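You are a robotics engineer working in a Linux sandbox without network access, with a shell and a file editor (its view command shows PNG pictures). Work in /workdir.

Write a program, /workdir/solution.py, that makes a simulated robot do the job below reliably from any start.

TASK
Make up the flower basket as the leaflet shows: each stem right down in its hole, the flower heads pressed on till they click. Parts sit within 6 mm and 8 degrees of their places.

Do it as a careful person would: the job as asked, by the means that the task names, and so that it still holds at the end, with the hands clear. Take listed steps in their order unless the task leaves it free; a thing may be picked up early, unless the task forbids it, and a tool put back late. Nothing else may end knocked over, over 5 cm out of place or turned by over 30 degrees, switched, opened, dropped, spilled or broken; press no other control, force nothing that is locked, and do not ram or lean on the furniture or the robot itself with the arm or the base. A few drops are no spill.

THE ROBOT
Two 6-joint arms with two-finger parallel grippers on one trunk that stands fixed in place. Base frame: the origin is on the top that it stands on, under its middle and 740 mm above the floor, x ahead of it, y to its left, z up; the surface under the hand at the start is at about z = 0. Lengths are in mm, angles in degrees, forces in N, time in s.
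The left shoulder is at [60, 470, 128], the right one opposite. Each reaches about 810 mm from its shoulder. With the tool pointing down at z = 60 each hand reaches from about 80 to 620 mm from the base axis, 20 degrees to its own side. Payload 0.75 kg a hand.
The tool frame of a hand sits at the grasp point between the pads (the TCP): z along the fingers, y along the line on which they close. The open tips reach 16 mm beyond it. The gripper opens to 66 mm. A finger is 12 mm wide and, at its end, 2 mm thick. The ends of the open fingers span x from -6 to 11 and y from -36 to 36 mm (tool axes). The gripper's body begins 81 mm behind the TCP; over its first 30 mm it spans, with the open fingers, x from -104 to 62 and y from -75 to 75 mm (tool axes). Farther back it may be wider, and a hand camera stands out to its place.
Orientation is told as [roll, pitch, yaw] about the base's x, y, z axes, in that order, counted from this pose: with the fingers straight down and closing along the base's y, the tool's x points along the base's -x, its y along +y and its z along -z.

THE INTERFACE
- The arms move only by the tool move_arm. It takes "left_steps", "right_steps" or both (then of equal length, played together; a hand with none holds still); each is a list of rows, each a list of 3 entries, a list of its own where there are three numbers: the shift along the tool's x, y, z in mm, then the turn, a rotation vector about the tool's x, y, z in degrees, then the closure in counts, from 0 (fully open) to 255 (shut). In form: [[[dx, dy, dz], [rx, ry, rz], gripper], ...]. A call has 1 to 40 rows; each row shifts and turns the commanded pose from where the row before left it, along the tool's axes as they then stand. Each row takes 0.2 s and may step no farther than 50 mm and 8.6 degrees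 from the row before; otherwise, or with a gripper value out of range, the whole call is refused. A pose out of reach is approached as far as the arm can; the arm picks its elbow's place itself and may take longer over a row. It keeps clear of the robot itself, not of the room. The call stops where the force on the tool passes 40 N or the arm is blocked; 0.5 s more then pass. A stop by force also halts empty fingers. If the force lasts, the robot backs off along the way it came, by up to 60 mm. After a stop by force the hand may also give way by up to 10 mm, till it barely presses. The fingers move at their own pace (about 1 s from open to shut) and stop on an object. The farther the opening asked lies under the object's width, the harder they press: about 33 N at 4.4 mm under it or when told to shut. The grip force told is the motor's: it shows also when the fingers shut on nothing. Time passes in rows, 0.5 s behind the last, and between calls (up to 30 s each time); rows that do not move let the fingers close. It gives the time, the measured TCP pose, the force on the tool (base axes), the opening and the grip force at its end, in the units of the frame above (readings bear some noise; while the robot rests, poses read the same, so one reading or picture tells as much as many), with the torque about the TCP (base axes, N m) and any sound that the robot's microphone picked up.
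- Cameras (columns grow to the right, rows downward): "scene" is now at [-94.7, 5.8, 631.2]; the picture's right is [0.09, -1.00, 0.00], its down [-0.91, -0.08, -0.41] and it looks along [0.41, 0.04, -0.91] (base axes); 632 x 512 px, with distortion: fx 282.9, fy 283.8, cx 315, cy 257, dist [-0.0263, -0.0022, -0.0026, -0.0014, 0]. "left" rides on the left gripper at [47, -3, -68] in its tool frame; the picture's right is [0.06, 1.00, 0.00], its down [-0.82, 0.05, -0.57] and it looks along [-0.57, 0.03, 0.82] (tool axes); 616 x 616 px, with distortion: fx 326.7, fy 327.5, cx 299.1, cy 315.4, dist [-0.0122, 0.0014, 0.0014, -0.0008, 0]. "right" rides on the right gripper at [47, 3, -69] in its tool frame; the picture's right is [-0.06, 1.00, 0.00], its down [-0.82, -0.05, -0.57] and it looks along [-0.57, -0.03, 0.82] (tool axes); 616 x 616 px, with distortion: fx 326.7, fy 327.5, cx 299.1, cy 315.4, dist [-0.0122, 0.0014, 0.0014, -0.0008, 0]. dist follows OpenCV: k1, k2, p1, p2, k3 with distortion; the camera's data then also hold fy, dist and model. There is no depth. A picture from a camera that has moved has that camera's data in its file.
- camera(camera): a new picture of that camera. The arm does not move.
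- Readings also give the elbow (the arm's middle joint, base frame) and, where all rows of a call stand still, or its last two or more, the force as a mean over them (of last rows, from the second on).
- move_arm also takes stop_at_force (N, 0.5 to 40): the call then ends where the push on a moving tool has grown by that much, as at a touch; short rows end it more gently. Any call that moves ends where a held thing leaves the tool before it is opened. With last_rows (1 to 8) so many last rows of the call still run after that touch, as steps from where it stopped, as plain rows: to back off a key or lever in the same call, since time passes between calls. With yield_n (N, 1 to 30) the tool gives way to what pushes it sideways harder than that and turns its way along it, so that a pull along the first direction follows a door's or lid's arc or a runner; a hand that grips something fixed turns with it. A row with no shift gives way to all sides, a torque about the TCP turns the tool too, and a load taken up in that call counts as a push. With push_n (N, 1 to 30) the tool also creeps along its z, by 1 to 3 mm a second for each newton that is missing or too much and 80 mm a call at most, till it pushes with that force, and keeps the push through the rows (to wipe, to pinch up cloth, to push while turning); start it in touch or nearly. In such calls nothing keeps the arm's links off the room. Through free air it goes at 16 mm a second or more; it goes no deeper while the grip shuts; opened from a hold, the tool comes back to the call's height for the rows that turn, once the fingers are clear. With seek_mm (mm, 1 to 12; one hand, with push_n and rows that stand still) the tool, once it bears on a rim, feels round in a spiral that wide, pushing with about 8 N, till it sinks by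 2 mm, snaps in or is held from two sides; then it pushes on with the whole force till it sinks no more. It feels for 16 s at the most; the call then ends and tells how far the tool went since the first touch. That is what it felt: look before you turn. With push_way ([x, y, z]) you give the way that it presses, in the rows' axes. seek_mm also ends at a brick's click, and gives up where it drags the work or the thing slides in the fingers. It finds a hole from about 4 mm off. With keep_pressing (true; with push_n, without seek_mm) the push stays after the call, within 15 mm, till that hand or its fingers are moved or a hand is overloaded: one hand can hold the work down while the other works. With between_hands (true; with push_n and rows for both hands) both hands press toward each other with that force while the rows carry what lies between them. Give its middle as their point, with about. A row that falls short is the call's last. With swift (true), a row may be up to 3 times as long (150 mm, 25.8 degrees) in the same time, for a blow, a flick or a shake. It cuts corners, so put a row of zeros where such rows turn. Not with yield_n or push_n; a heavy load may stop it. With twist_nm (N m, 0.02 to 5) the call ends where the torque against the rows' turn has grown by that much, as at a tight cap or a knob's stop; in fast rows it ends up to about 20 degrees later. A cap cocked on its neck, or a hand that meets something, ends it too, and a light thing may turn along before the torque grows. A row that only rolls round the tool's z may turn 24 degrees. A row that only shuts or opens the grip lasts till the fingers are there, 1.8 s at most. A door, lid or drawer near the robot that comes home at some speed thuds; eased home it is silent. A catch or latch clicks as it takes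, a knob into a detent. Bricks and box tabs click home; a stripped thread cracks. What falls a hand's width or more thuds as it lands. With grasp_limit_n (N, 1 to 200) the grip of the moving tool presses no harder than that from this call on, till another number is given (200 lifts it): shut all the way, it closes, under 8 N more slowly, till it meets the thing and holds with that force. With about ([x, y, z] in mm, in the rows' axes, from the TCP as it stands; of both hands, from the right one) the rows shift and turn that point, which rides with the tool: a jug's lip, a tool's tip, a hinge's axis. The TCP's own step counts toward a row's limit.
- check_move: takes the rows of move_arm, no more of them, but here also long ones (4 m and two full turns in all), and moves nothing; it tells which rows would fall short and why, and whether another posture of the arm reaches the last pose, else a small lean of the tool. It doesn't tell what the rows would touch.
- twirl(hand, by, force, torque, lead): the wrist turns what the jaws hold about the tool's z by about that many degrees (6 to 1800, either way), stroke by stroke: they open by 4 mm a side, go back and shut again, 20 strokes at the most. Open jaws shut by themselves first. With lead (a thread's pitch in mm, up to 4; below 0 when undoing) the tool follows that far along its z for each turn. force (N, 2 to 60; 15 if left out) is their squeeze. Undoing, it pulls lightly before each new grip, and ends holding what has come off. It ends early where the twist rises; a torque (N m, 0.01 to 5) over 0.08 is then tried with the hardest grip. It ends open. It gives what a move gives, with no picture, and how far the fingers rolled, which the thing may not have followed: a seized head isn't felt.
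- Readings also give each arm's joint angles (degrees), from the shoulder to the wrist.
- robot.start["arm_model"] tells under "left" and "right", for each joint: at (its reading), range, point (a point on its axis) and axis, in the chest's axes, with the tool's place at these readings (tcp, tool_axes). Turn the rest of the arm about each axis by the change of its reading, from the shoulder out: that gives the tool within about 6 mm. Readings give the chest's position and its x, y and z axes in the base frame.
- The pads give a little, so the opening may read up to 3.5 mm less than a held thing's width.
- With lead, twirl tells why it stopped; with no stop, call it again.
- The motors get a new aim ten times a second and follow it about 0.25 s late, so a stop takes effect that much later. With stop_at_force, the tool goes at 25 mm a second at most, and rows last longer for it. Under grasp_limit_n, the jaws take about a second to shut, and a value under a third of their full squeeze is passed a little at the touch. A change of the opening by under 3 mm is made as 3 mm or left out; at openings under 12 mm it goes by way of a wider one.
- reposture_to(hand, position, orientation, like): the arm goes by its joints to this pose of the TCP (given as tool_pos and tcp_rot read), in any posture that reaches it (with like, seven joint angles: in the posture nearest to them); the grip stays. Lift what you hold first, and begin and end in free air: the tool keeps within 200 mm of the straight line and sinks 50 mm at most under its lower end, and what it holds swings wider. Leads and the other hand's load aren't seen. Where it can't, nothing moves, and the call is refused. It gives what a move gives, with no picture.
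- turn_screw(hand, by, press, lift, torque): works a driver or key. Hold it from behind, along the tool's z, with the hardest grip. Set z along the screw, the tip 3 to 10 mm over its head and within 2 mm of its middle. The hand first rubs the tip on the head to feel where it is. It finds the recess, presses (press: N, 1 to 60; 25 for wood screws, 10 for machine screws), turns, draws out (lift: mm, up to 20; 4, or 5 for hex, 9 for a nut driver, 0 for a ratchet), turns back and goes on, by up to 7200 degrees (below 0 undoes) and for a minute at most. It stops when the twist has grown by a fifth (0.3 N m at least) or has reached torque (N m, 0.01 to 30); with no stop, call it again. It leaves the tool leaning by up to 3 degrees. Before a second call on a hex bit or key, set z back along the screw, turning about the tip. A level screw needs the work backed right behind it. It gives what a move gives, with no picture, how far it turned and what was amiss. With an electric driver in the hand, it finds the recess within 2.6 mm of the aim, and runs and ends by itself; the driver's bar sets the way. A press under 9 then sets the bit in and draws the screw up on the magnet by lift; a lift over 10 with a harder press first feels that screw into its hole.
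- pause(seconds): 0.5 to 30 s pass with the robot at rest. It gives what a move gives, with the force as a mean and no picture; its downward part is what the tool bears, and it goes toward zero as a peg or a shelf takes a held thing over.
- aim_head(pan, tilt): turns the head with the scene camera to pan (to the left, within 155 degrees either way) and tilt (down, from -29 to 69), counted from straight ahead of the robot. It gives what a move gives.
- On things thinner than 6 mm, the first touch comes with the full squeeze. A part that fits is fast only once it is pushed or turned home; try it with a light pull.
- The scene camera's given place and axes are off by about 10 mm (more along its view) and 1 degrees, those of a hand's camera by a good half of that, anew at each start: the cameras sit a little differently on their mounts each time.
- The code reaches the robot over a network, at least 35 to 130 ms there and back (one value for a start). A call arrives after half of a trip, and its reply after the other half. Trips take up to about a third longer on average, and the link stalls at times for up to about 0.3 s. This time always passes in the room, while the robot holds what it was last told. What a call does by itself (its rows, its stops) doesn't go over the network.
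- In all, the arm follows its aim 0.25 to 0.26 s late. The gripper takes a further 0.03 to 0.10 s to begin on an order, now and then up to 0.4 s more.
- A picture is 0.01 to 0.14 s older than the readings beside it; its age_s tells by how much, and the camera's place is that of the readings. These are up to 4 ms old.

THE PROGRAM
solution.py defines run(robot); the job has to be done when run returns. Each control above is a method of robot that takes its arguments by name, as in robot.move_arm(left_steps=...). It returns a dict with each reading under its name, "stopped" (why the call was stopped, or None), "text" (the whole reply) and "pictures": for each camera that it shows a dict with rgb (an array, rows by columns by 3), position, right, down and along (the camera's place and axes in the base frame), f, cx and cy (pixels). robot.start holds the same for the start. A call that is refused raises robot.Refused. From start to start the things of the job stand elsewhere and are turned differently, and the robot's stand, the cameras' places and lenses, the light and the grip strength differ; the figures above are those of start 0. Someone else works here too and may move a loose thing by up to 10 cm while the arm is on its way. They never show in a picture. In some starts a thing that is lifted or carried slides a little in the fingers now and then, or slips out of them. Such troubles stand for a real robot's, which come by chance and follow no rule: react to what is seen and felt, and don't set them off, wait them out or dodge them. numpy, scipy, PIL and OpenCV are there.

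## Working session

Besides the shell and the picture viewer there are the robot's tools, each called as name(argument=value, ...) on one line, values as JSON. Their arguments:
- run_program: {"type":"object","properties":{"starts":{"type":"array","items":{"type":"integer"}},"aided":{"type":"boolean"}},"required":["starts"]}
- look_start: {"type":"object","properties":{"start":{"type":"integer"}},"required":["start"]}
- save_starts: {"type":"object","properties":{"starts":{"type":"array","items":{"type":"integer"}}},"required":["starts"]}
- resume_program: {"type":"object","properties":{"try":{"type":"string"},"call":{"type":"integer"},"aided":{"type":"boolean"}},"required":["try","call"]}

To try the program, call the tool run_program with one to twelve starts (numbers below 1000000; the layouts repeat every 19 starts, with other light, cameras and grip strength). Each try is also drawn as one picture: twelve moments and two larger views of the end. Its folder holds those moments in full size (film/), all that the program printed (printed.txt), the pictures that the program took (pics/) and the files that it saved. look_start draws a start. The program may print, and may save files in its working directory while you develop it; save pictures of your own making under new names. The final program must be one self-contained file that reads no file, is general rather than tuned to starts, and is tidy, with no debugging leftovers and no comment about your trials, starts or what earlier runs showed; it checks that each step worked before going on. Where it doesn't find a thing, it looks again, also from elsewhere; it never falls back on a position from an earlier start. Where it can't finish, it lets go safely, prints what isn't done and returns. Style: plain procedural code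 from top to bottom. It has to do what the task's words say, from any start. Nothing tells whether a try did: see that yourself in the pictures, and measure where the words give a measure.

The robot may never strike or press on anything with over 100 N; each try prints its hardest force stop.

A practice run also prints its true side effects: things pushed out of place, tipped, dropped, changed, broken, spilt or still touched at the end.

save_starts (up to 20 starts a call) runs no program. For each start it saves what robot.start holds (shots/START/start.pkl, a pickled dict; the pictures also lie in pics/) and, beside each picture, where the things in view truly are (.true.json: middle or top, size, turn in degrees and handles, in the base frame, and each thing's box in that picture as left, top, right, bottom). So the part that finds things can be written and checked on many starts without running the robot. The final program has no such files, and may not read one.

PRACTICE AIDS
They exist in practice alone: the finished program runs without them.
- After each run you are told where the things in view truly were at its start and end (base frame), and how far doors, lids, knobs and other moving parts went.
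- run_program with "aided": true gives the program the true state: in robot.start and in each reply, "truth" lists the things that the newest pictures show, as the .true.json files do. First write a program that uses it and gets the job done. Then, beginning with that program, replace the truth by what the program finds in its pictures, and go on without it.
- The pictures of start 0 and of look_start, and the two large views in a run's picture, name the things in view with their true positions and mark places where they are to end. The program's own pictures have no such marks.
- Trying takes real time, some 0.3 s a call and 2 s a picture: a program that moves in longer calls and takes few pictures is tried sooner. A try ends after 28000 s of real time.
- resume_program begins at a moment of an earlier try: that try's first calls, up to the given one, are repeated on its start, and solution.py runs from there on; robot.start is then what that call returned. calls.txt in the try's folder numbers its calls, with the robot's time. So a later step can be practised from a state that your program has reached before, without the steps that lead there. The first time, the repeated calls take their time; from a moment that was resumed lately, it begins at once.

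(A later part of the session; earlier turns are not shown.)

```bash
cd /workdir && cat src/40_calibrate.py src/50_things.py src/60_plan.py
```

```text
# ---------------------------------------------------------------- the basket's holes and self-calibration

HOLE_LEVEL = 53.5
HOLE_RINGS = {"lily": (0, [0]), "long stem": (34.95, [0, 120, 240]),
              "short stem": (55.9, [60, 180, 300]), "leaf sprig": (61.8, [0, 120, 240])}
HOLE_KINDS = [kind for kind, (_, angles) in HOLE_RINGS.items() for _ in angles]
HOLES = np.array([place(turn(2, angle), [radius, 0, HOLE_LEVEL])
                  for radius, angles in HOLE_RINGS.values() for angle in angles])
# Outline of the open fingers as a hand's camera sees it: back, end and inner edge, in the tool frame.
FINGER_EDGES = np.array([[[16.8, -50.7, -25], [8.5, -33.33, 16]], [[8.0, -33, 16], [-1.85, -33, 16]],
                         [[-1.88, -32.96, 16], [-18.2, -37.0, -35]], [[16.7, 51.1, -25], [8.04, 35.02, 16]],
                         [[8.0, 32.93, 16], [-1.85, 32.93, 16]], [[-1.79, 32.9, 16], [-17.3, 36.4, -35]]])
CALIBRATION_SPREAD = np.r_[1.2, 1.2, 1.2, 3, 3, 4, 6, 6, 6, 0.6, 0.6, 0.6, 0.4]


def hole_pixels(view):
    """Middles of the small dark spots that have foam all round them."""
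    green = cv2.GaussianBlur(view["rgb"][..., 1].astype(np.float32), (0, 0), 0.6)
    small = view["camera"] == "scene"
    ground = cv2.medianBlur(view["rgb"], 11 if small else 39).astype(np.float32) + 1
    foam = (ground[..., 1] > 1.08 * ground[..., 0]) & (ground[..., 1] > 1.17 * ground[..., 2])
    shade = green / ground[..., 1]
    labels, _ = ndimage.label((shade < (0.75 if small else 0.62)) & foam)
    found, areas = [], np.bincount(labels.ravel())
    for label, box in enumerate(ndimage.find_objects(labels), 1):
        gap = 2 if small else int(np.clip(0.5 * np.sqrt(areas[label]), 4, 10))
        if min(box[0].start, box[1].start) <= gap or box[0].stop + gap >= len(green) \
                or box[1].stop + gap >= green.shape[1]:
            continue
        box = tuple(slice(side.start - gap - 1, side.stop + gap + 1) for side in box)
        spot = labels[box] == label
        distance = ndimage.distance_transform_edt(~spot)
        around = shade[box][(distance > gap - 0.5) & (distance <= gap + 1)]
        if (1 if small else 6) <= areas[label] <= 700 and np.percentile(around, 8) > 0.8:
            weight = np.clip((0.85 if small else 0.75) - shade[box], 0, 0.3) * (distance <= 2)
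            found.append(np.array(ndimage.center_of_mass(weight))[::-1] + [box[1].start, box[0].start])
    return np.array(found).reshape(-1, 2)


def match_holes(view, pixels, near, tolerance, scales=(1.0,)):
    """Lays the pattern of holes over dark spots. Returns the basket's pose and the (spot, hole) pairs."""
    spots = at_height(view, pixels, HOLE_LEVEL) @ [1, 1j, 0]
    kept = np.nonzero(abs(spots - near @ [1, 1j, 0]) < 190)[0][:30]
    if len(kept) < 3:
        return None, []
    spots, holes = spots[kept], HOLES @ [1, 1j, 0]
    i, j, a, b = grid(range(len(spots)), range(len(spots)), range(len(holes)), range(len(holes)))
    wanted = (i < j) & (a != b)
    i, j, a, b = i[wanted], j[wanted], a[wanted], b[wanted]
    spin = (spots[j] - spots[i]) / (holes[b] - holes[a])
    wanted = (abs(spin) > min(scales) - 0.04) & (abs(spin) < max(scales) + 0.04)
    if not wanted.any():
        return None, []
    spin, middle = spin[wanted], (spots[i] - spin * holes[a])[wanted]
    gaps = abs(spots[None, :, None] - (middle[:, None] + spin[:, None] * holes)[:, None])
    best = np.argmin(np.minimum(gaps.min(1), tolerance).sum(1))
    pairs = [(kept[gaps[best, :, hole].argmin()], hole) for hole in range(len(holes))
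             if gaps[best, :, hole].min() < tolerance]
    return shift([middle[best].real, middle[best].imag, 0]) @ turn(2, np.angle(spin[best], deg=True)), pairs


def finger_outline(views):
    """Rays to points on each of FINGER_EDGES, from pictures that have only the fingers in common."""
    images = [view["rgb"].mean(2) for view in views]
    image, brightest = np.percentile(images, 70, axis=0).astype(np.float32), np.max(images, axis=0)
    half, third = len(image) // 2, len(image) // 3
    dark, light = np.percentile(brightest[half:], [12, 80])
    mask = ndimage.binary_opening(brightest < dark + 0.35 * (light - dark), iterations=2)
    mask[:third] = mask[-third // 4:] = False
    labels, _ = ndimage.label(mask)
    fingers = [np.argwhere(labels == label)[:, ::-1].astype(float)
               for label in np.argsort(-np.bincount(labels.ravel())[1:])[:2] + 1]
    edges = []
    for pixels, side in zip(sorted(fingers, key=lambda p: p[:, 0].mean()), (1, -1)):
        near = pixels[np.argmax(pixels @ [0.8 * side, -1])]
        far = pixels[np.argmax(pixels @ [side, 0.1])]
        root = pixels[np.argmax(side * pixels[:, 0] - 9 * abs(pixels[:, 1] - far[1] - 200))]
        back = pixels[np.argmin(pixels[:, 1] + 9 * abs(pixels[:, 0] - near[0] + 130 * side))]
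        for start, end, shares in ((back, near, np.linspace(0, 0.9, 12)), (near, far, np.linspace(0.2, 0.8, 5)),
                                   (far, root, np.linspace(0.05, 1, 12))):
            outward = side * unit(end - start)[::-1] * [1, -1]
            points, offsets = start + np.outer(shares, end - start), np.linspace(-5, 5, 41)
            rise = np.diff(sample(image, points[:, None] + np.outer(offsets, outward))).clip(0) ** 2 + 1e-9
            found = rise @ (offsets[1:] - 0.125) / rise.sum(1)
            edges.append(camera_rays(views[0], points + np.outer(found, outward)))
    return edges


def basket_pose(values):
    return shift([values[0], values[1], 0]) @ turn(2, values[2])


def basket_values(pose):
    return np.r_[origin(pose)[:2], bearing(pose[:3, 0])]


def hole_misses(view, basket):
    """Pixels by which the holes that a view shows miss those of the basket."""
    return (project(view, place(basket, HOLES[view["holes"]])) - view["spots"]).ravel()


def fit_calibration(basket, views, outlines):
    """Fits joint offsets, camera mounts and the basket's pose. Returns the pose and the usual miss in pixels."""
    def misses(values):
        found = []
        for hand, calibration in zip(SIDE, values[:26].reshape(2, 13)):
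            ARM[hand]["calibration"] = calibration
            found.append(0.3 * calibration / CALIBRATION_SPREAD)
            for edge, rays in zip(FINGER_EDGES, outlines[hand]):
                plane = np.cross(*place(inverse(camera_mount(hand)), edge))
                found.append(200 * rays @ plane / norm(plane[:2]))
        return np.concatenate(found + [hole_misses(locate_view(view), basket_pose(values[26:])) for view in views])

    values = np.r_[np.zeros(26), basket_values(basket)]
    for loss, scale in (("soft_l1", 5.0), ("cauchy", 0.6)):
        values = least_squares(misses, values, loss=loss, f_scale=scale, max_nfev=25).x
    return basket_pose(values[26:]), np.median(abs(misses(values)))


# ---------------------------------------------------------------- shapes of the things

def round_piece(colour, *profile, bore=0, solid=True):
    """Piece that is round about z, given by the (height, radius) pairs of a convex profile."""
    heights, radii = np.array(profile, float).T
    ring = np.exp(2j * np.pi * np.arange(24) / 24)
    corners = np.array([[r * c.real, r * c.imag, h] for h, r in profile for c in ring])
    rim = np.c_[np.r_[bore, radii, bore, bore], np.r_[heights[0], heights, heights[-1], heights[0]]]
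    rim = rim if bore else rim[:-1]
    normals = unit(np.diff(rim, axis=0)[:, ::-1] * [1, -1])
    return {"colour": colour, "corners": corners, "profile": (heights, radii), "solid": solid,
            "normals": normals, "levels": (normals * rim[1:]).sum(1)}


def flat_piece(colour, corners, solid=True):
    """Convex piece with flat faces."""
    corners = np.array(corners, float)
    faces = np.unique(ConvexHull(corners).equations.round(4), axis=0)
    return {"colour": colour, "corners": corners, "solid": solid, "normals": faces[:, :3], "levels": -faces[:, 3]}


def block(colour, length, depth, height, x=0, y=0, solid=True):
    corners = grid([x - length / 2, x + length / 2], [y - depth / 2, y + depth / 2], [0, height])
    return flat_piece(colour, np.transpose(corners), solid)


def stem_pieces(colour, collar):
    return [round_piece(colour, (0, 1.2), (3.5, 2.8), (collar - 21, 2.8)),
            round_piece(colour, (collar - 21, 2.8), (collar - 14, 5.8), (collar, 5.8)),
            round_piece(colour, (collar, 1.8), (collar + 7, 1.8))]


LEAFLET_FACE = turn(1, 31)
SHAPES = {
    "leaf sprig": [round_piece("pine", (0, 0.9), (3.5, 2.4), (40, 2.4)),
                   round_piece("leaf", (40, 3), (52, 10.5), (66, 13), (79, 12), (88, 4))],
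    "short stem": stem_pieces("lime", 72),
    "long stem": stem_pieces("pine", 102),
    "cosmos head": [round_piece("lime", (0, 7.6), (9, 7.6)), round_piece("orange", (9, 4.5), (21, 22), (25, 22))],
    "pompom head": [round_piece("lime", (0, 7.6), (9, 7.6)),
                    round_piece("yellow", *[(24 - 16 * np.cos(a), 16 * np.sin(a)) for a in np.linspace(0.2, 2.94, 9)])],
    "lily": [round_piece("lime", (0, 1.2), (3.5, 2.8), (136, 2.8)), round_piece("pale", (136, 3), (170, 20))],
    "basket": [round_piece("foam", (58, 71), (58.1, 71), solid=False), round_piece(None, (0, 76), (55, 80)),
               round_piece(None, (50, 80), (62, 80), bore=73)],
    "rack": [block("wood", 209, 168, 34)],
    "tray": [block("blue", 226, 168, 14, solid=False), block(None, 226, 168, 4), block(None, 5, 168, 14, x=-110),
             block(None, 5, 168, 14, x=110), block(None, 226, 5, 14, y=-81), block(None, 226, 5, 14, y=81)],
    "leaflet": [flat_piece(None, [[x, y, z] for y in (-half, half) for x, z in section])
                for half, section in ((217, ((0, 0), (156, 259), (166, 259), (10, 0))),
                                      (150, ((0, 0), (156, 259), (160, 0))))],
}
FURNITURE = ("basket", "rack", "tray", "leaflet")
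LENGTH = {kind: max(piece["corners"][:, 2].max() for piece in pieces) for kind, pieces in SHAPES.items()}
BOUND = {kind: max(norm(piece["corners"] - LENGTH[kind] / 2 * UP).max() for piece in pieces)
         for kind, pieces in SHAPES.items()}


def radius_at(kind, heights):
    return np.max([np.interp(heights, *piece["profile"], left=0, right=0) for piece in SHAPES[kind]], axis=0)


def middle(thing):
    return place(thing["pose"], LENGTH[thing["kind"]] / 2 * UP)


def distance_to(things, points, limit=60.0):
    """Distance from points to the nearest of the things, up to a limit; below zero inside."""
    flat = points.reshape(-1, 3)
    found = np.full(len(flat), limit)
    squares = (flat * flat).sum(1)
    for thing in things:
        centre = middle(thing)
        near = np.nonzero(squares - flat @ (2 * centre) < (BOUND[thing["kind"]] + limit) ** 2 - centre @ centre)[0]
        if not len(near):
            continue
        local = (flat[near] - origin(thing["pose"])) @ thing["pose"][:3, :3]
        polar = np.c_[np.hypot(local[:, 0], local[:, 1]), local[:, 2]]
        for piece in SHAPES[thing["kind"]]:
            if piece["solid"]:
                beyond = piece["normals"] @ (polar if "profile" in piece else local).T - piece["levels"][:, None]
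                found[near] = np.minimum(found[near], beyond.max(0))
    return found.reshape(points.shape[:-1])


def furniture():
    return [WORLD[kind] for kind in FURNITURE if kind in WORLD]


def standing_things(*but):
    """All known things that no hand holds."""
    left_out = list(but) + [arm["holds"] for arm in ARM.values()]
    return [thing for thing in furniture() + WORLD["parts"] if all(thing is not other for other in left_out)]


def parts_of(kind):
    return [part for part in WORLD["parts"] if part["kind"] == kind]


def set_parts():
    return [part for part in WORLD["parts"] if "hole" in part]


def basket_top():
    return max([part["pose"][2, 3] + LENGTH[part["kind"]] for part in set_parts()], default=0)


def buried(part):
    """Length of the part's foot that sits in a hole."""
    heights = np.arange(0, 40.0)
    inside = distance_to(furniture(), place(part["pose"], np.outer(heights, UP))) < 0
    return heights[inside].max() + 1 if inside.sum() > 8 and axis_of(part["pose"])[2] > 0.9 else 0


# ---------------------------------------------------------------- room for the arms

def finger_balls():
    """Balls (x, y, z, radius) that fill a finger, with y counted from its pad."""
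    balls = []
    for depth in (1.5, 6, 12, 19, 28, 39, 52, 68, 85):
        radius = min(1.2 + 0.205 * depth, 15)
        low, high = max(-2 - 0.32 * depth, -20), min(8.5 + 0.3 * depth, 25)
        balls += [[x, radius + 0.03 * depth, 16 - depth, radius] for x in np.linspace(low + radius, high - radius, 3)]
    return np.array(balls)


FINGER_BALLS = finger_balls()
HAND_BALLS = np.array([[x, y, -96, 24] for x in (-14, 14) for y in (-60, -30, 0, 30, 60)]
                      + [[47, 0, -70, 24], [44, 0, -100, 24], [-86, -14, -99, 26], [-86, 14, -99, 26],
                         [-72, 0, -118, 38], [-40, 0, -122, 36], [0, 0, -132, 44], [0, 0, -165, 44], [0, 0, -200, 50]])
FOREARM_BALLS = np.array([[0, 0, z, 46] for z in np.linspace(0, 250, 6)])
UPPER_ARM_BALLS = np.array([[0, 0, z, 44] for z in (150, 225, 296)])
MAST_RADIUS = 55.0
BASE_RADIUS = 105.0


@lru_cache(maxsize=None)
def part_balls(kind):
    """Balls that fill a part."""
    heights = np.linspace(3, LENGTH[kind] - 3, int(LENGTH[kind] / 6) + 1)
    balls = [np.r_[point, min(radius, 5)] for height, radius in zip(heights, radius_at(kind, heights))
             for point in ring_marks(radius - min(radius, 5), height, 6 if radius > 6 else 1)]
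    return np.array(balls)


def arm_balls(hand, joints, opening, held=None):
    """Middles and radii of balls that fill an arm and what it holds: (kind, pose in the tool frame)."""
    upper, fore, _, tool = arm_frames(hand, joints)
    finger = FINGER_BALLS + [0, opening / 2, 0, 0]
    groups = [(tool, np.r_[finger, finger * [1, -1, 1, 1], HAND_BALLS]), (fore, FOREARM_BALLS), (upper, UPPER_ARM_BALLS)]
    if held:
        groups.append((tool @ held[1], part_balls(held[0])))
    return (np.concatenate([place(pose, balls[:, :3]) for pose, balls in groups], -2),
            np.concatenate([balls[:, 3] for _, balls in groups]))


def load_of(hand):
    part = ARM[hand]["holds"]
    return part and (part["kind"], ARM[hand]["in hand"])


def balls_now(hand):
    return arm_balls(hand, ARM[hand]["aim"], ARM[hand]["width"], load_of(hand))


def gap_to_balls(points, radii, balls):
    """Least gap between sets of balls and one other set."""
    centres, sizes = balls
    squares = (points**2).sum(-1)[..., None] - 2 * points @ centres.T + (centres**2).sum(-1)
    return ((np.sqrt(squares.clip(0)) - sizes).min(-1) - radii).min(-1)


def clearance(hand, joints, opening, things, held=None, other=None, floor=-4.0):
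    """Least gap of an arm to the room, the things and the other arm's balls, up to 20 mm; -99 out of reach."""
    joints = np.asarray(joints, float)
    found, valid = np.full(joints.shape[:-1], -99.0), ~np.isnan(joints).any(-1)
    points, radii = arm_balls(hand, joints[valid], opening, held)
    x, y, z = np.moveaxis(points, -1, 0)
    room = np.min([z - floor, WORLD["walls"][0] - 10 - x, 2 * (y - radii - WORLD["walls"][1] - 6) + radii, np.hypot(x, y) - MAST_RADIUS,
                   np.maximum(np.hypot(x - 60, abs(y) - 470) - BASE_RADIUS, z - 170)], axis=0)
    gaps = (np.minimum(room, distance_to(things, points, 70.0)) - radii).min(-1)
    if other:
        gaps = np.minimum(gaps, gap_to_balls(points, radii, other) - 12)
    found[valid] = np.minimum(gaps, 20)
    return found


def room_now(hand, joints):
    return clearance(hand, joints, ARM[hand]["width"], standing_things(), load_of(hand), balls_now(OTHER[hand]))


def passable(hand, start, goal, margin):
    """Whether the arm can swing from one posture to another with room to spare."""
    count = int(abs(goal - start) @ [0.7, 0.6, 0.5, 0.25, 0.3, 0.17]) + 3
    path = np.linspace(start, goal, count)
    tips = origin(tool_at(hand, path))
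    if tips[:, 2].min() < min(tips[0, 2], tips[-1, 2]) - 40 or norm(tips - np.linspace(*tips[[0, -1]], count)).max() > 170:
        return False
    gaps = room_now(hand, path)
    gone = np.r_[0, np.cumsum(norm(np.diff(tips, axis=0)))]
    needed = np.minimum(gaps[0] + 0.12 * gone, gaps[-1] + 0.12 * (gone[-1] - gone)) - 1.5
    return (gaps >= np.minimum(needed, margin)).all()


def rest_joints(hand):
    return joints_for(hand, shift([410, -SIDE[hand] * 410, 330]) @ pointing(SIDE[hand] * 10, 15))


def find_route(hand, goal, margin):
    """Postures that lead the arm to a goal, or None."""
    start = ARM[hand]["aim"]
    if passable(hand, start, goal, margin):
        return [goal]
    stops = [rest_joints(hand)]
    for joints in (start, goal, (start + goal) / 2):
        tool = tool_at(hand, joints)
        stops += [joints_for(hand, shift(up * UP) @ tool @ shift(-back * UP), joints)
                  for up, back in ((50, 0), (110, 0), (170, 0), (0, 70), (70, 70), (130, 90))]
    rng = WORLD["rng"]
    strays = start + np.outer(rng.random(60), goal - start) + rng.normal([0, 0, -12, 0, 0, 0], [12, 12, 15, 15, 15, 15], (60, 6))
    stops += list(strays[((strays > JOINT_LOW + 12) & (strays < JOINT_HIGH - 12)).all(1) & (abs(strays[:, 4]) > 15)])
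    stops = [stop for stop, gap in zip(stops, room_now(hand, stops)) if gap >= margin][:36]
    routes = [[stop] for stop in stops] + [[one, two] for one in stops for two in stops if one is not two]
    known = {}
    for route in sorted(routes, key=lambda route: 40 * len(route) + norm(np.diff([start, *route, goal], axis=0)).sum()):
        legs = [(start, route[0]), (route[-1], goal), *zip(route, route[1:])]
        for one, two in legs:
            if (id(one), id(two)) not in known:
                known[id(one), id(two)] = passable(hand, one, two, margin)
            if not known[id(one), id(two)]:
                break
        else:
            return route + [goal]
    return None


def drive(robot, hand, route):
    for joints in route:
        stopped = swing(robot, hand, joints)
        if stopped:
            raise Trouble("the arm stopped on its way: " + stopped)


def travel(robot, hand, goal, clear_way=True):
    """Takes an arm to a posture through free air. The other arm makes way if it has to."""
    if abs(goal - ARM[hand]["aim"]).max() < 0.5:
        return
    other = OTHER[hand]
    blocked = gap_to_balls(*arm_balls(hand, goal, ARM[hand]["width"], load_of(hand)), balls_now(other)) < 15
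    route = None if blocked else find_route(hand, goal, 16)
    if route is None and clear_way:
        travel(robot, other, rest_joints(other), False)
        route = find_route(hand, goal, 16)
    route = route or find_route(hand, goal, 6)
    if route is None:
        raise Trouble("no free way for the arm")
    drive(robot, hand, route)


def travel_to_best(robot, hand, postures, worth):
    """Takes an arm to the best of some postures that it has a free way to. Returns which one that is."""
    for _ in range(4):
        best = np.argmax(worth)
        route = find_route(hand, postures[best], 16)
        if route:
            drive(robot, hand, route)
            return best
        worth = worth - 100 * (norm(postures - postures[best]) < 40)
    raise Trouble("no free way for the arm")


# ---------------------------------------------------------------- where to look from

def aimed(hand, target, heading, slant, distance, above_middle=18.0):
    """Tool poses whose camera sees a target, a little above the picture's middle, along a ray with a heading and a
    slant from straight down."""
    axes = pointing(heading, slant + above_middle - 35)
    ray = axis_of(pointing(heading, slant))
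    return shift(target - ray * np.asarray(distance)[..., None] - place(axes, origin(camera_mount(hand)))) @ axes


def free_sight(eyes, targets, things, balls=None):
    """Least gap, up to 8 mm, between the things and the lines of sight from each eye to the targets."""
    rays = unit(eyes[:, None] - targets)
    points = targets[:, None] + rays[:, :, None] * np.arange(14, 150, 4.0)[:, None]
    gaps = distance_to(things, points, 8.0).min((1, 2))
    return np.minimum(gaps, gap_to_balls(points[:, :, ::2], 0, balls).min(1)) if balls else gaps


def viewpoints(hand, target, slants, distances, other=None, floor=0.0):
    """Postures with room to spare from which a hand's camera sees a target, and the camera's places."""
    heading, slant, distance = grid(np.arange(-180, 180, 10.0), slants, distances)
    tools = aimed(hand, target, heading, slant, distance)
    joints = joints_for(hand, tools)
    good = clearance(hand, joints, FULL_OPENING, standing_things(), load_of(hand), other, floor) > 14
    good &= abs(joints[:, 5]) < 150
    return joints[good], origin(tools @ camera_mount(hand))[good]


def inspect(robot, target, count, distances=(250, 300), floor=160.0):
    """Views of a place from different sides, by the hand that is better placed for it."""
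    hands = sorted(SIDE, key=lambda hand: norm(SHOULDER[hand] - target) + 500 * bool(ARM[hand]["holds"]))
    for hand in hands:
        joints, eyes = viewpoints(hand, target, [12, 25, 38], distances, floor=floor)
        if len(joints) > 4 * count:
            break
    if not len(joints):
        return []
    travel(robot, OTHER[hand], rest_joints(OTHER[hand]))
    if ARM[hand]["holds"] is None and ARM[hand]["closure"]:
        set_opening(robot, hand, FULL_OPENING)
    rays, views, things = unit(eyes - target), [], standing_things()
    worth = 2 * np.mean([free_sight(eyes, target + way[None], things) for way in ring_marks(25, 0, 4)], axis=0)
    apart = np.full(len(joints), 42.0)
    for _ in range(count):
        effort = 0.03 * norm(joints - ARM[hand]["aim"]) + 0.03 * norm(eyes - target)
        best = travel_to_best(robot, hand, joints, worth + apart - effort)
        views.append(look(robot, hand))
        apart = np.minimum(apart, angle_between(rays, rays[best]))
    return views
```

```bash
cd /workdir && cat src/55_vision.py
```

```text
# ---------------------------------------------------------------- colours

# Each colour is made of stretches in the plane of log(green / red) and log(green / blue): their ends, their width,
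# and the most green that they may have as a share of the table's.
COLOURS = {"foam": [(0.21 + 0.34j, 0.25 + 0.41j, 0.10, 9)], "wood": [(-0.22 + 0.29j, -0.31 + 0.43j, 0.09, 9)],
           "blue": [(-0.14j, 0.17 - 0.23j, 0.08, 9)], "yellow": [(-0.12 + 0.62j, -0.16 + 2j, 0.17, 9)],
           "orange": [(-0.75 + 0.85j, -0.8 + 2j, 0.36, 9)], "leaf": [(0.5 + 0.8j, 1 + 1.9j, 0.3, 9)],
           "lime": [(0.17 + 0.7j, 0.36 + 1.3j, 0.22, 9), (0.65j, 0.1 + 1.3j, 0.14, 0.75)],
           "pine": [(0.24 + 0.42j, 0.7 + 0.8j, 0.18, 0.68), (0.65j, 0.3 + 0.8j, 0.25, 0.48)],
           "pale": [(-0.07 + 0.12j, -0.04 + 0.3j, 0.09, 9)], "print": [(0.08 + 0.18j, 0.4 + 0.6j, 0.14, 9)]}


def table_white(view):
    """The table's colour, by which the camera's colour cast and brightness are told."""
    pixels = project(view, np.transpose(grid(np.arange(120, 440, 12.0), np.arange(-480, 480, 12.0), [0])))
    colours = sample(view["rgb"], pixels[in_picture(view, pixels)]).astype(float)
    return np.median(colours[(np.ptp(colours, axis=1) < 0.25 * colours.max(1)) & (colours.max(1) > 60)], axis=0)


def blank_arms(view, mask):
    for centres, radii in view["arms"]:
        depths = (centres - origin(view["pose"])) @ axis_of(view["pose"])
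        for pixel, size in zip(project(view, centres), 1.15 * (radii + 8) * view["focal"][0] / np.maximum(depths, 100)):
            cv2.circle(mask, pixel.round().astype(int).tolist(), int(size), 1, -1)


def tint(view, colour):
    """Map of how well the pixels match a colour, from 0 to 1. "black" is the robot itself."""
    maps = view.setdefault("maps", {})
    if not maps:
        image = cv2.GaussianBlur(view["rgb"].astype(np.float32), (0, 0), 0.7)
        maps["balanced"] = (image + 4) / (WORLD["white"][view["camera"]] + 4).astype(np.float32)
        red, green, blue = cv2.split(maps["balanced"])
        maps["hue"] = np.log(green / red) + 1j * np.log(green / blue)
        maps["black"] = ((green < 0.36) & (abs(maps["hue"]) < 0.25)).astype(np.float32)
        if view["camera"] == "scene":
            blank_arms(view, maps["black"])
    if colour not in maps:
        match = 0
        for start, end, width, brightest in COLOURS[colour]:
            share = ((maps["hue"] - start) / (end - start)).real.clip(0, 1)
            off = abs(maps["hue"] - start - share * (end - start)) / width
            match = np.maximum(match, np.minimum(2 - 1.5 * off, 0.5 + 5 * (brightest - maps["balanced"][..., 1])))
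        maps[colour] = (match.clip(0, 1) * (1 - maps["black"])).astype(np.float32)
    return maps[colour]


def votes(view, colour, points):
    """1 where points show a colour, -1 where they do not and 0 where the view cannot tell."""
    key = "votes " + colour
    if key not in view.get("maps", {}):
        image = (2 * tint(view, colour) - 1) * (1 - tint(view, "black")) * (1 - view.get("explained", 0))
        image[[0, -1]] = image[:, [0, -1]] = 0
        view["maps"][key] = image.astype(np.float32)
    return sample(view["maps"][key], project(view, points))


def climb(score, poses, spread, frame=None, rounds=6, keep=8):
    """Improves the best of some poses by ever smaller random steps about a frame that rides with them."""
    frame = np.eye(4) if frame is None else frame
    for share in 0.62 ** np.arange(rounds):
        poses = poses[np.argsort(-score(poses))[:keep]]
        steps = WORLD["rng"].normal(size=(480 // len(poses), 6)) * spread * share
        moves = shift(steps[:, :3]) @ turn(0, steps[:, 3]) @ turn(1, steps[:, 4]) @ turn(2, steps[:, 5])
        poses = np.concatenate([poses, (poses[:, None] @ frame @ moves @ inverse(frame)).reshape(-1, 4, 4)])
    scores = score(poses)
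    return poses[np.argmax(scores)], scores.max()


# ---------------------------------------------------------------- fitting outlines

def hull_of(view, pose, piece):
    """Corners of a piece that lie on its outline in a view, and their pixels."""
    corners = place(pose, piece["corners"])
    pixels = project(view, corners)
    order = cv2.convexHull(pixels.astype(np.float32), returnPoints=False).ravel()
    return (corners[order], pixels[order]) if pixels.min() > -900 else (corners[:0], pixels[:0])


def hidden(view, points, things):
    """Which points lie in or behind one of the things or a finger."""
    rays = unit(origin(view["pose"]) - points)
    found = distance_to(things, points[:, None] + rays[:, None] * np.arange(2, 170, 3.0)[:, None], 2.0).min(1) < 0
    for centres, radii in view["arms"]:
        offsets = centres[:2 * len(FINGER_BALLS)] - points[:, None]
        depths = np.clip((offsets * rays[:, None]).sum(-1), 0, 100)
        found |= (norm(offsets - depths[..., None] * rays[:, None]) < radii[:2 * len(FINGER_BALLS)] + 1.5).any(1)
    return found


def outline(view, thing, others):
    """For each piece of a thing: its colour, points on its visible outline and their outward normals."""
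    pieces = [piece for piece in SHAPES[thing["kind"]] if piece["colour"]]
    hulls = [hull_of(view, thing["pose"], piece) for piece in pieces]
    for piece, (corners, pixels) in zip(pieces, hulls):
        if len(corners) < 3:
            continue
        sides = np.roll(pixels, -1, 0) - pixels
        marks = np.r_[0, np.cumsum(norm(sides))]
        at = np.arange(0.5, marks[-1], max(2.5, marks[-1] / 70))
        index = np.searchsorted(marks, at) - 1
        share = (at - marks[index]) / norm(sides[index])
        points = corners[index] + share[:, None] * (np.roll(corners, -1, 0) - corners)[index]
        normals, spots = unit(sides[index])[:, ::-1] * [1, -1], project(view, points)
        free = in_picture(view, spots, 4) & ~hidden(view, points, others)
        for _, other in hulls:
            if other is not pixels and len(other) > 2:
                free &= [cv2.pointPolygonTest(other.astype(np.float32), tuple(spot), True) < -1
                         for spot in spots + 1.5 * normals]
        if free.any():
            yield piece["colour"], points[free], normals[free]


def find_edges(view, colour, spots, normals, reach):
    """Where along the normals a colour ends. Returns the offsets and their worth: 0 where there is no edge and
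    NaN where the robot is in the way."""
    offsets = np.arange(-round(reach) - 3, round(reach) + 3.1, 0.5)
    lines = spots[:, None] + normals[:, None] * offsets[:, None]
    match, black = sample(tint(view, colour), lines), sample(tint(view, "black"), lines)
    step = ndimage.correlate1d(match, np.r_[[0.2] * 5, 0, 0, 0, [-0.2] * 5], axis=1, mode="nearest")
    step *= ndimage.maximum_filter1d(black, 13, axis=1) < 0.9
    step *= in_picture(view, lines, 2)
    best = np.argmax(step * np.exp(-0.4 * (offsets / reach) ** 2), axis=1)
    change = norm(np.gradient(sample(tint(view, "balanced"), lines), axis=1)) ** 2 + 1e-9
    change *= abs(offsets - offsets[best, None]) < 1.6
    worth = step[np.arange(len(best)), best]
    blocked = black[:, abs(offsets) <= 3].max(1) > 0.9
    return change @ offsets / change.sum(1), np.where(worth > 0.35, worth, np.where(blocked, np.nan, 0))


def sightings(view, thing, others, reach):
    """Points of a thing, picture normals, the levels along them at which they are seen, and each one's worth."""
    reach = max(2.5, reach * view["focal"][0] / norm(middle(thing) - origin(view["pose"])))
    for colour, points, normals in outline(view, thing, others):
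        spots = project(view, points)
        offsets, worth = find_edges(view, colour, spots, normals, reach)
        yield points, normals, (spots * normals).sum(1) + offsets, worth * EDGE_WEIGHT.get(colour, 1.0)
    if thing["kind"] == "basket":
        if "hole pixels" not in view:
            view["hole pixels"] = hole_pixels(view)
        for hole in place(thing["pose"], empty_holes()):
            gaps = norm(view["hole pixels"] - project(view, hole))
            if len(gaps) and gaps.min() < reach + 2 and not hidden(view, hole + ring_marks(2.5, 2, 4), others).any():
                yield np.array([hole, hole]), np.eye(2), view["hole pixels"][gaps.argmin()], np.full(2, 4.0)


def empty_holes():
    filled = [part["hole"] for part in WORLD["parts"] if "hole" in part]
    return np.delete(HOLES, filled, axis=0)


EDGE_WEIGHT = {"foam": 0.15, "orange": 0.35, "pale": 0.3}


def fit(priors, views, reach, slack=None, expected=None):
    """Moves things so that their outlines meet the edges in the views, within `reach` mm at first.
    priors: (thing, frame, spread) for each thing; it shifts and turns about that frame, by about its spread.
    slack: for each view the spread of its camera's pose; those cameras are moved too.
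    expected: the pose that the first thing's spread counts from, if that is not its present one."""
    movers = list(priors) + [(view, view["pose"], spread) for view, spread in zip(views, slack or [])]
    starts = [mover["pose"] for mover, _, _ in movers]
    spreads = np.concatenate([spread for _, _, spread in movers]) + 1e-4
    values = np.zeros(len(spreads))
    if expected is not None:
        values[:6] = untwist(inverse(priors[0][1]) @ starts[0] @ inverse(expected) @ priors[0][1])
        starts[0] = expected
    for reach in np.geomspace(reach, 1.2, 4):
        slopes, misses, weights = [np.zeros((0, len(values)))], [[]], [[]]
        for seen, view in enumerate(views, len(priors)):
            for index, (thing, _, _) in enumerate(priors):
                for points, normals, levels, worth in sightings(view, thing, standing_things(thing), reach):
                    level = (project(view, points) * normals).sum(1)
                    pull = np.transpose([(project(view, points + way) * normals).sum(1) - level for way in np.eye(3)])
                    rows = np.zeros((len(points), len(values)))
                    for moved, sign in [(index, 1)] + [(seen, -1)] * bool(slack):
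                        frame = movers[moved][1]
                        spin = np.radians(np.cross(points - place(frame, values[6 * moved:6 * moved + 3]), pull))
                        rows[:, 6 * moved:6 * moved + 6] = sign * np.c_[pull @ frame[:3, :3], spin @ frame[:3, :3]]
                    slopes.append(rows), misses.append(levels - level), weights.append(np.nan_to_num(worth))
        slopes, misses, weights = np.concatenate(slopes), np.concatenate(misses), np.concatenate(weights)
        step = np.zeros(len(values))
        for scale in np.geomspace(2 * reach, 0.6 + 0.3 * reach, 6):
            trust = 0.25 * weights**2 / (1 + ((misses - slopes @ step) / scale) ** 2)
            step = np.linalg.solve(slopes.T @ (slopes * trust[:, None]) + np.diag(spreads**-2.0),
                                   slopes.T @ (trust * misses) - values / spreads**2)
        values += step
        for (mover, frame, _), start, moved in zip(movers, starts, values.reshape(-1, 6)):
            mover["pose"] = frame @ twist(moved) @ inverse(frame) @ start


def agreement(thing, views):
    """Share of a thing's visible outline that the views bear out."""
    good = total = 0
    for view in views:
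        scale = view["focal"][0] / norm(middle(thing) - origin(view["pose"]))
        for colour, points, normals in outline(view, thing, standing_things(thing)):
            reach = max(2.5, scale * (4 if colour in ("leaf", "orange", "pale", "foam") else 1.8))
            worth = find_edges(view, colour, project(view, points), normals, reach)[1]
            weight = 0.3 if colour == "pale" else 1
            good, total = good + weight * (worth > 0).sum(), total + weight * (worth >= 0).sum()
    return good / (total + 6)


# ---------------------------------------------------------------- finding the furniture

def frame_marks(length, depth, height, inset):
    along_x, along_y = np.linspace(-0.45, 0.45, 5) * length, np.linspace(-0.45, 0.45, 4) * depth
    return np.concatenate([np.transpose(grid(along_x, [inset - depth / 2, depth / 2 - inset], [height])),
                           np.transpose(grid([inset - length / 2, length / 2 - inset], along_y, [height]))])


def ring_marks(radius, height, count):
    return place(turn(2, np.arange(count) * 360 / count), [radius, 0, height])


LEAFLET_PRINTS = np.array([[0, 156, 221], [0, 53, 211], [0, -49, 215], [0, -151, 211], [0, 155, 121],
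                           [0, 53, 121], [0, -49, 121], [0, 104, 40], [0, -99, 48]], float)
# Colour, points that show it and points that do not.
MARKS = {
    "basket": ("foam", np.r_[ring_marks(45, 58, 8), ring_marks(65, 58, 16)],
               np.r_[ring_marks(77, 58, 16), ring_marks(95, 58, 8)]),
    "rack": ("wood", np.r_[frame_marks(209, 168, 34, 25), frame_marks(209, 168, 34, 6)],
             np.r_[frame_marks(209, 168, 17, -16), frame_marks(209, 168, 17, -30)]),
    "tray": ("blue", np.r_[frame_marks(226, 168, 10, 25), frame_marks(226, 168, 10, 6)],
             np.r_[frame_marks(226, 168, 10, -8), frame_marks(226, 168, 10, -25)]),
    "leaflet": ("print", place(LEAFLET_FACE, np.concatenate([LEAFLET_PRINTS + [0, y, 0] for y in (-12, 0, 12)])),
                place(LEAFLET_FACE, np.concatenate([LEAFLET_PRINTS + [0, y, z] for y, z in ((-42, 0), (42, 0), (30, -28))]))),
}
ON_TABLE = np.array([1, 1, 0, 0, 0, 1.0])


def furniture_score(kind, views, poses, every=1, cap=1):
    """How much the views look like a piece of furniture at each of the poses, up to 1.
    With a cap of 0, only what speaks against it counts."""
    colour, inside, outside = MARKS[kind]
    return np.mean([np.minimum(sign * votes(view, colour, place(poses, marks[::every])), cap).mean(-1)
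                    for view in views for sign, marks in ((1, inside), (-1, outside))], 0)


def find_furniture(kind, views, near=None, radius=120):
    """Best pose on the table, anywhere or near an earlier pose, and its score."""
    score = partial(furniture_score, kind, views)
    if near is None:
        yaws = [0] if kind == "basket" else np.arange(-36, 37, 6) - 90 * (kind != "leaflet")
        x, y, yaw = grid(np.arange(120, 620, 14.0), np.arange(-440, 441, 14.0), yaws)
        poses = shift(np.c_[x, y, 0 * x]) @ turn(2, yaw)
    else:
        x, y = grid(*[np.linspace(-radius, radius, 25)] * 2)
        poses = near @ shift(np.c_[x, y, 0 * x])
    poses = poses[np.argsort(-score(poses, 4))[:600]]
    return climb(score, poses, ON_TABLE * [8, 8, 0, 0, 0, 0 if kind == "basket" else 4])


def find_walls(view):
    """Where the table ends at the wall ahead and at the wall on the right."""
    tint(view, "black")
    greenness = view["maps"]["hue"].real.clip(-0.08, 0.02).astype(np.float32)
    steps, walls = np.arange(500, 900, 4.0), []
    for way, across in (([1, 0, 0], np.outer(np.arange(-520, -330, 8), [0, 1, 0])),
                        ([0, -1, 0], np.outer(np.arange(250, 620, 8), [1, 0, 0]))):
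        profile = np.median(sample(greenness, project(view, np.outer(steps, way)[:, None] + across)), axis=1)
        walls.append(steps[np.argmin(ndimage.gaussian_filter1d(profile, 3, order=1))])
    return walls[0], -walls[1]


# ---------------------------------------------------------------- finding the parts

# Height along each part's axis and colour of its most telling spot.
MAIN_SPOT = {"leaf sprig": (62, "leaf"), "short stem": (63, "lime"), "long stem": (93, "pine"),
             "cosmos head": (18, "orange"), "pompom head": (24, "yellow"), "lily": (70, "lime")}
# Where the parts are laid out, in the frame of the rack or the tray.
SLOTS = {"leaf sprig": ("rack", [(82.5, -58), (82.5, 0), (27.5, 58)]), "lily": ("rack", [(-27.5, 58)]),
         "short stem": ("rack", [(-82.5, -58), (-27.5, -58), (27.5, -58)]),
         "long stem": ("rack", [(-82.5, 0), (-27.5, 0), (27.5, 0)]),
         "cosmos head": ("tray", [(-70, -37), (0, -37), (70, -37)]),
         "pompom head": ("tray", [(-70, 37), (0, 37), (70, 37)])}
SLOT_LEVEL = 4.0


def silhouette_probes(kind, slant, count=14):
    """Points just inside and outside each colour of a part that is seen from the x side, at a slant to its axis.
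    Returns the points and their weights for each colour."""
    onto = turn(1, slant)[:3, :3]
    pieces = sorted(SHAPES[kind], key=lambda piece: piece["corners"].mean(0) @ onto[:, 2])
    labels = np.zeros((120, 440), np.uint8)
    for label, piece in enumerate(pieces, 1):
        flat = (piece["corners"] @ onto[:, :2] * 2 + [380, 60]).round().astype(np.int32)
        cv2.fillConvexPoly(labels, cv2.convexHull(flat), label)
    outside, nearest = ndimage.distance_transform_edt(labels == 0, return_indices=True)
    owner, probes = labels[tuple(nearest)], {}
    spans = np.array([[0, 0]] + [piece["profile"][0][[0, -1]] for piece in pieces])
    for colour in dict.fromkeys(piece["colour"] for piece in SHAPES[kind]):
        mine = np.isin(owner, [label for label, piece in enumerate(pieces, 1) if piece["colour"] == colour])
        inside = ndimage.distance_transform_edt(mine & (labels > 0))
        bands = [np.argwhere(band.T) for band in ((inside > 3) & (inside < 8), mine & (outside > 4) & (outside < 9))]
        pixels = np.concatenate([band[np.linspace(0, len(band) - 1, count).astype(int)] if len(band)
                                 else np.zeros((count, 2), int) for band in bands])
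        flat = (pixels - [380, 60]) / 2
        heights = np.clip(flat[:, 0] / (onto[2, 0] - 1e-6), *spans[owner[pixels[:, 1], pixels[:, 0]]].T)
        weights = np.repeat([len(bands[0]), -0.5 * len(bands[1])], count) * EDGE_WEIGHT.get(colour, 1.0)
        probes[colour] = np.c_[flat, heights * onto[2, 2]] @ onto.T, weights
    return probes


@lru_cache(maxsize=None)
def probe_table(kind):
    """The probes of a part for slants in steps of 6 degrees."""
    rows = [silhouette_probes(kind, slant) for slant in range(0, 181, 6)]
    return {colour: [np.array([row[colour][i] for row in rows]) for i in (0, 1)] for colour in rows[0]}


def likeness(kind, poses, views, above=0):
    """How much the views look like a part at each of the poses, up to 1. The part counts from a height on."""
    total, axis = 0, axis_of(poses)
    for view in views:
        back = origin(view["pose"]) - place(poses, MAIN_SPOT[kind][0] * UP)
        side = unit(np.cross(axis, back))
        axes, slant = np.stack([np.cross(side, axis), side, axis], 1), (angle_between(axis, back) / 6 + 0.5).astype(int)
        found = worth = 0
        for colour, (points, weights) in probe_table(kind).items():
            weights = (weights * (points[..., 2] > (above or -99)))[slant]
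            found = found + (votes(view, colour, points[slant] @ axes + origin(poses)[:, None]) * weights).sum(1)
            worth = worth + abs(weights).sum(1)
        total = total + found / worth
    return total / len(views)


def settle(part, views, frame, spread):
    """Fits a part to views from a rough pose. It may shift and turn about a frame by about the spread.
    Returns how well the views agree with it."""
    kind, start, spread = part["kind"], part["pose"], np.asarray(spread, float)
    riding, above, main = inverse(start) @ frame, buried(part), MAIN_SPOT[kind][0] * UP

    def score(poses):
        moved = norm(place(poses, main) - place(start, main)) / max(spread[:3])
        bent = angle_between(axis_of(poses), axis_of(start)) / max(spread[3:])
        return likeness(kind, poses, views, above) - 0.02 * (moved**2 + bent**2)

    part["pose"] = climb(score, start[None], spread, riding, rounds=4)[0]
    fit([(part, frame, spread)], views, 3, expected=start)
    return agreement(part, views)


def settle_at_rest(part, views, play=4.0):
    """Fits a part that stands in a hole or rests on something."""
    if buried(part):
        return settle(part, views, part["pose"] @ shift(buried(part) * UP), [play, play, 0.7, 1.2, 1.2, 0])
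    frame = shift(place(part["pose"], MAIN_SPOT[part["kind"]][0] * UP))
    return settle(part, views, frame, [1.3 * play, 1.3 * play, 0.8, 1.5, 1.5, 1.5 * play])


def standing_at(kind, pose, views):
    """The part that stands at about a pose, or None."""
    part = {"kind": kind, "pose": pose}
    if distance_to(WORLD["parts"], middle(part)) < 0:
        return None
    for view in views:
        mark_explained(view)
    worth = settle_at_rest(part, views, 3) + likeness(kind, part["pose"][None], views, buried(part))[0]
    return part if worth > 1.0 else None


def mark_explained(view):
    """Blanks out the known parts, so that they are not taken for something else."""
    mask = np.zeros(view["rgb"].shape[:2], np.uint8)
    for part in WORLD["parts"]:
        for piece in SHAPES[part["kind"]]:
            pixels = hull_of(view, part["pose"], piece)[1]
            if len(pixels):
                cv2.fillConvexPoly(mask, pixels.round().astype(np.int32), 1)
    view["explained"] = cv2.dilate(mask, np.ones((5, 5), np.uint8))
    view["maps"] = {key: image for key, image in view.get("maps", {}).items() if not key.startswith("votes")}
    return view


def loose_pixels(view, kind):
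    """Pixels of a part's main colour that no known part accounts for."""
    mask = (tint(view, MAIN_SPOT[kind][1]) > 0.8) & (view["explained"] == 0)
    return np.argwhere(ndimage.binary_opening(mask, np.ones((2, 2))))[:, ::-1]


def search(kind, views):
    """A part of a kind, lying any way, that is not yet known; or None."""
    rng, main = WORLD["rng"], MAIN_SPOT[kind][0]
    for view in views:
        mark_explained(view)
    anchors = []
    for view in views:
        pixels = rng.permutation(loose_pixels(view, kind))[:400]
        anchors += [at_height(view, pixels, height) for height in np.arange(3, 150, 3.0)]
    anchors = np.concatenate(anchors)
    anchors = anchors[~np.isnan(anchors[:, 0])]
    support = sum(votes(view, MAIN_SPOT[kind][1], anchors) for view in views)
    anchors, support = anchors[support > 1.5], support[support > 1.5]
    free = (distance_to(furniture(), anchors) > 0) & (distance_to([WORLD["leaflet"]], anchors) > 7)
    if not free.any():
        return None
    anchors = anchors[free][np.argsort(-support[free] + rng.random(free.sum()))[:500]]

    def score(poses):
        ends = place(poses, np.outer([3, main, LENGTH[kind] - 3], UP))
        room = np.minimum(ends[..., 2], distance_to([WORLD["leaflet"]], ends) - 3)
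        return likeness(kind, poses, views) - 0.05 * np.maximum(0, [1, radius_at(kind, main) / 2, 1] - room).sum(1)

    offsets = rng.uniform(10, 130, 20000) if kind == "lily" else rng.normal(main, 5, 20000)
    poses = along(rng.choice(anchors, 20000), rng.normal(size=(20000, 3))) @ shift(-offsets[:, None] * UP)
    scores, found = score(poses), []
    for _ in range(4):
        best = poses[np.argmax(scores)]
        same = (norm(origin(poses) - origin(best)) < 25) & (angle_between(axis_of(poses), axis_of(best)) < 45)
        pose = climb(score, poses[same][np.argsort(-scores[same])[:8]], [3, 3, 8, 9, 9, 0], shift(main * UP), 7)[0]
        part, scores[same] = {"kind": kind, "pose": pose}, -9
        fit([(part, pose @ shift(main * UP), np.array([4, 4, 4, 8, 8, 0]))], views, 3)
        known = np.mean(distance_to(WORLD["parts"], place(part["pose"], part_balls(kind)[:, :3])) < 2) > 0.4
        found.append((agreement(part, views) + score(part["pose"][None])[0] - known, part))
    worth, part = max(found, key=lambda pair: pair[0])
    part["worth"] = worth
    if kind in STEM_OF and angle_between(axis_of(part["pose"]), UP) < 25:
        part["pose"] = shift(place(part["pose"], main * UP) - main * UP)
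    return part if worth > 0.85 else None
```

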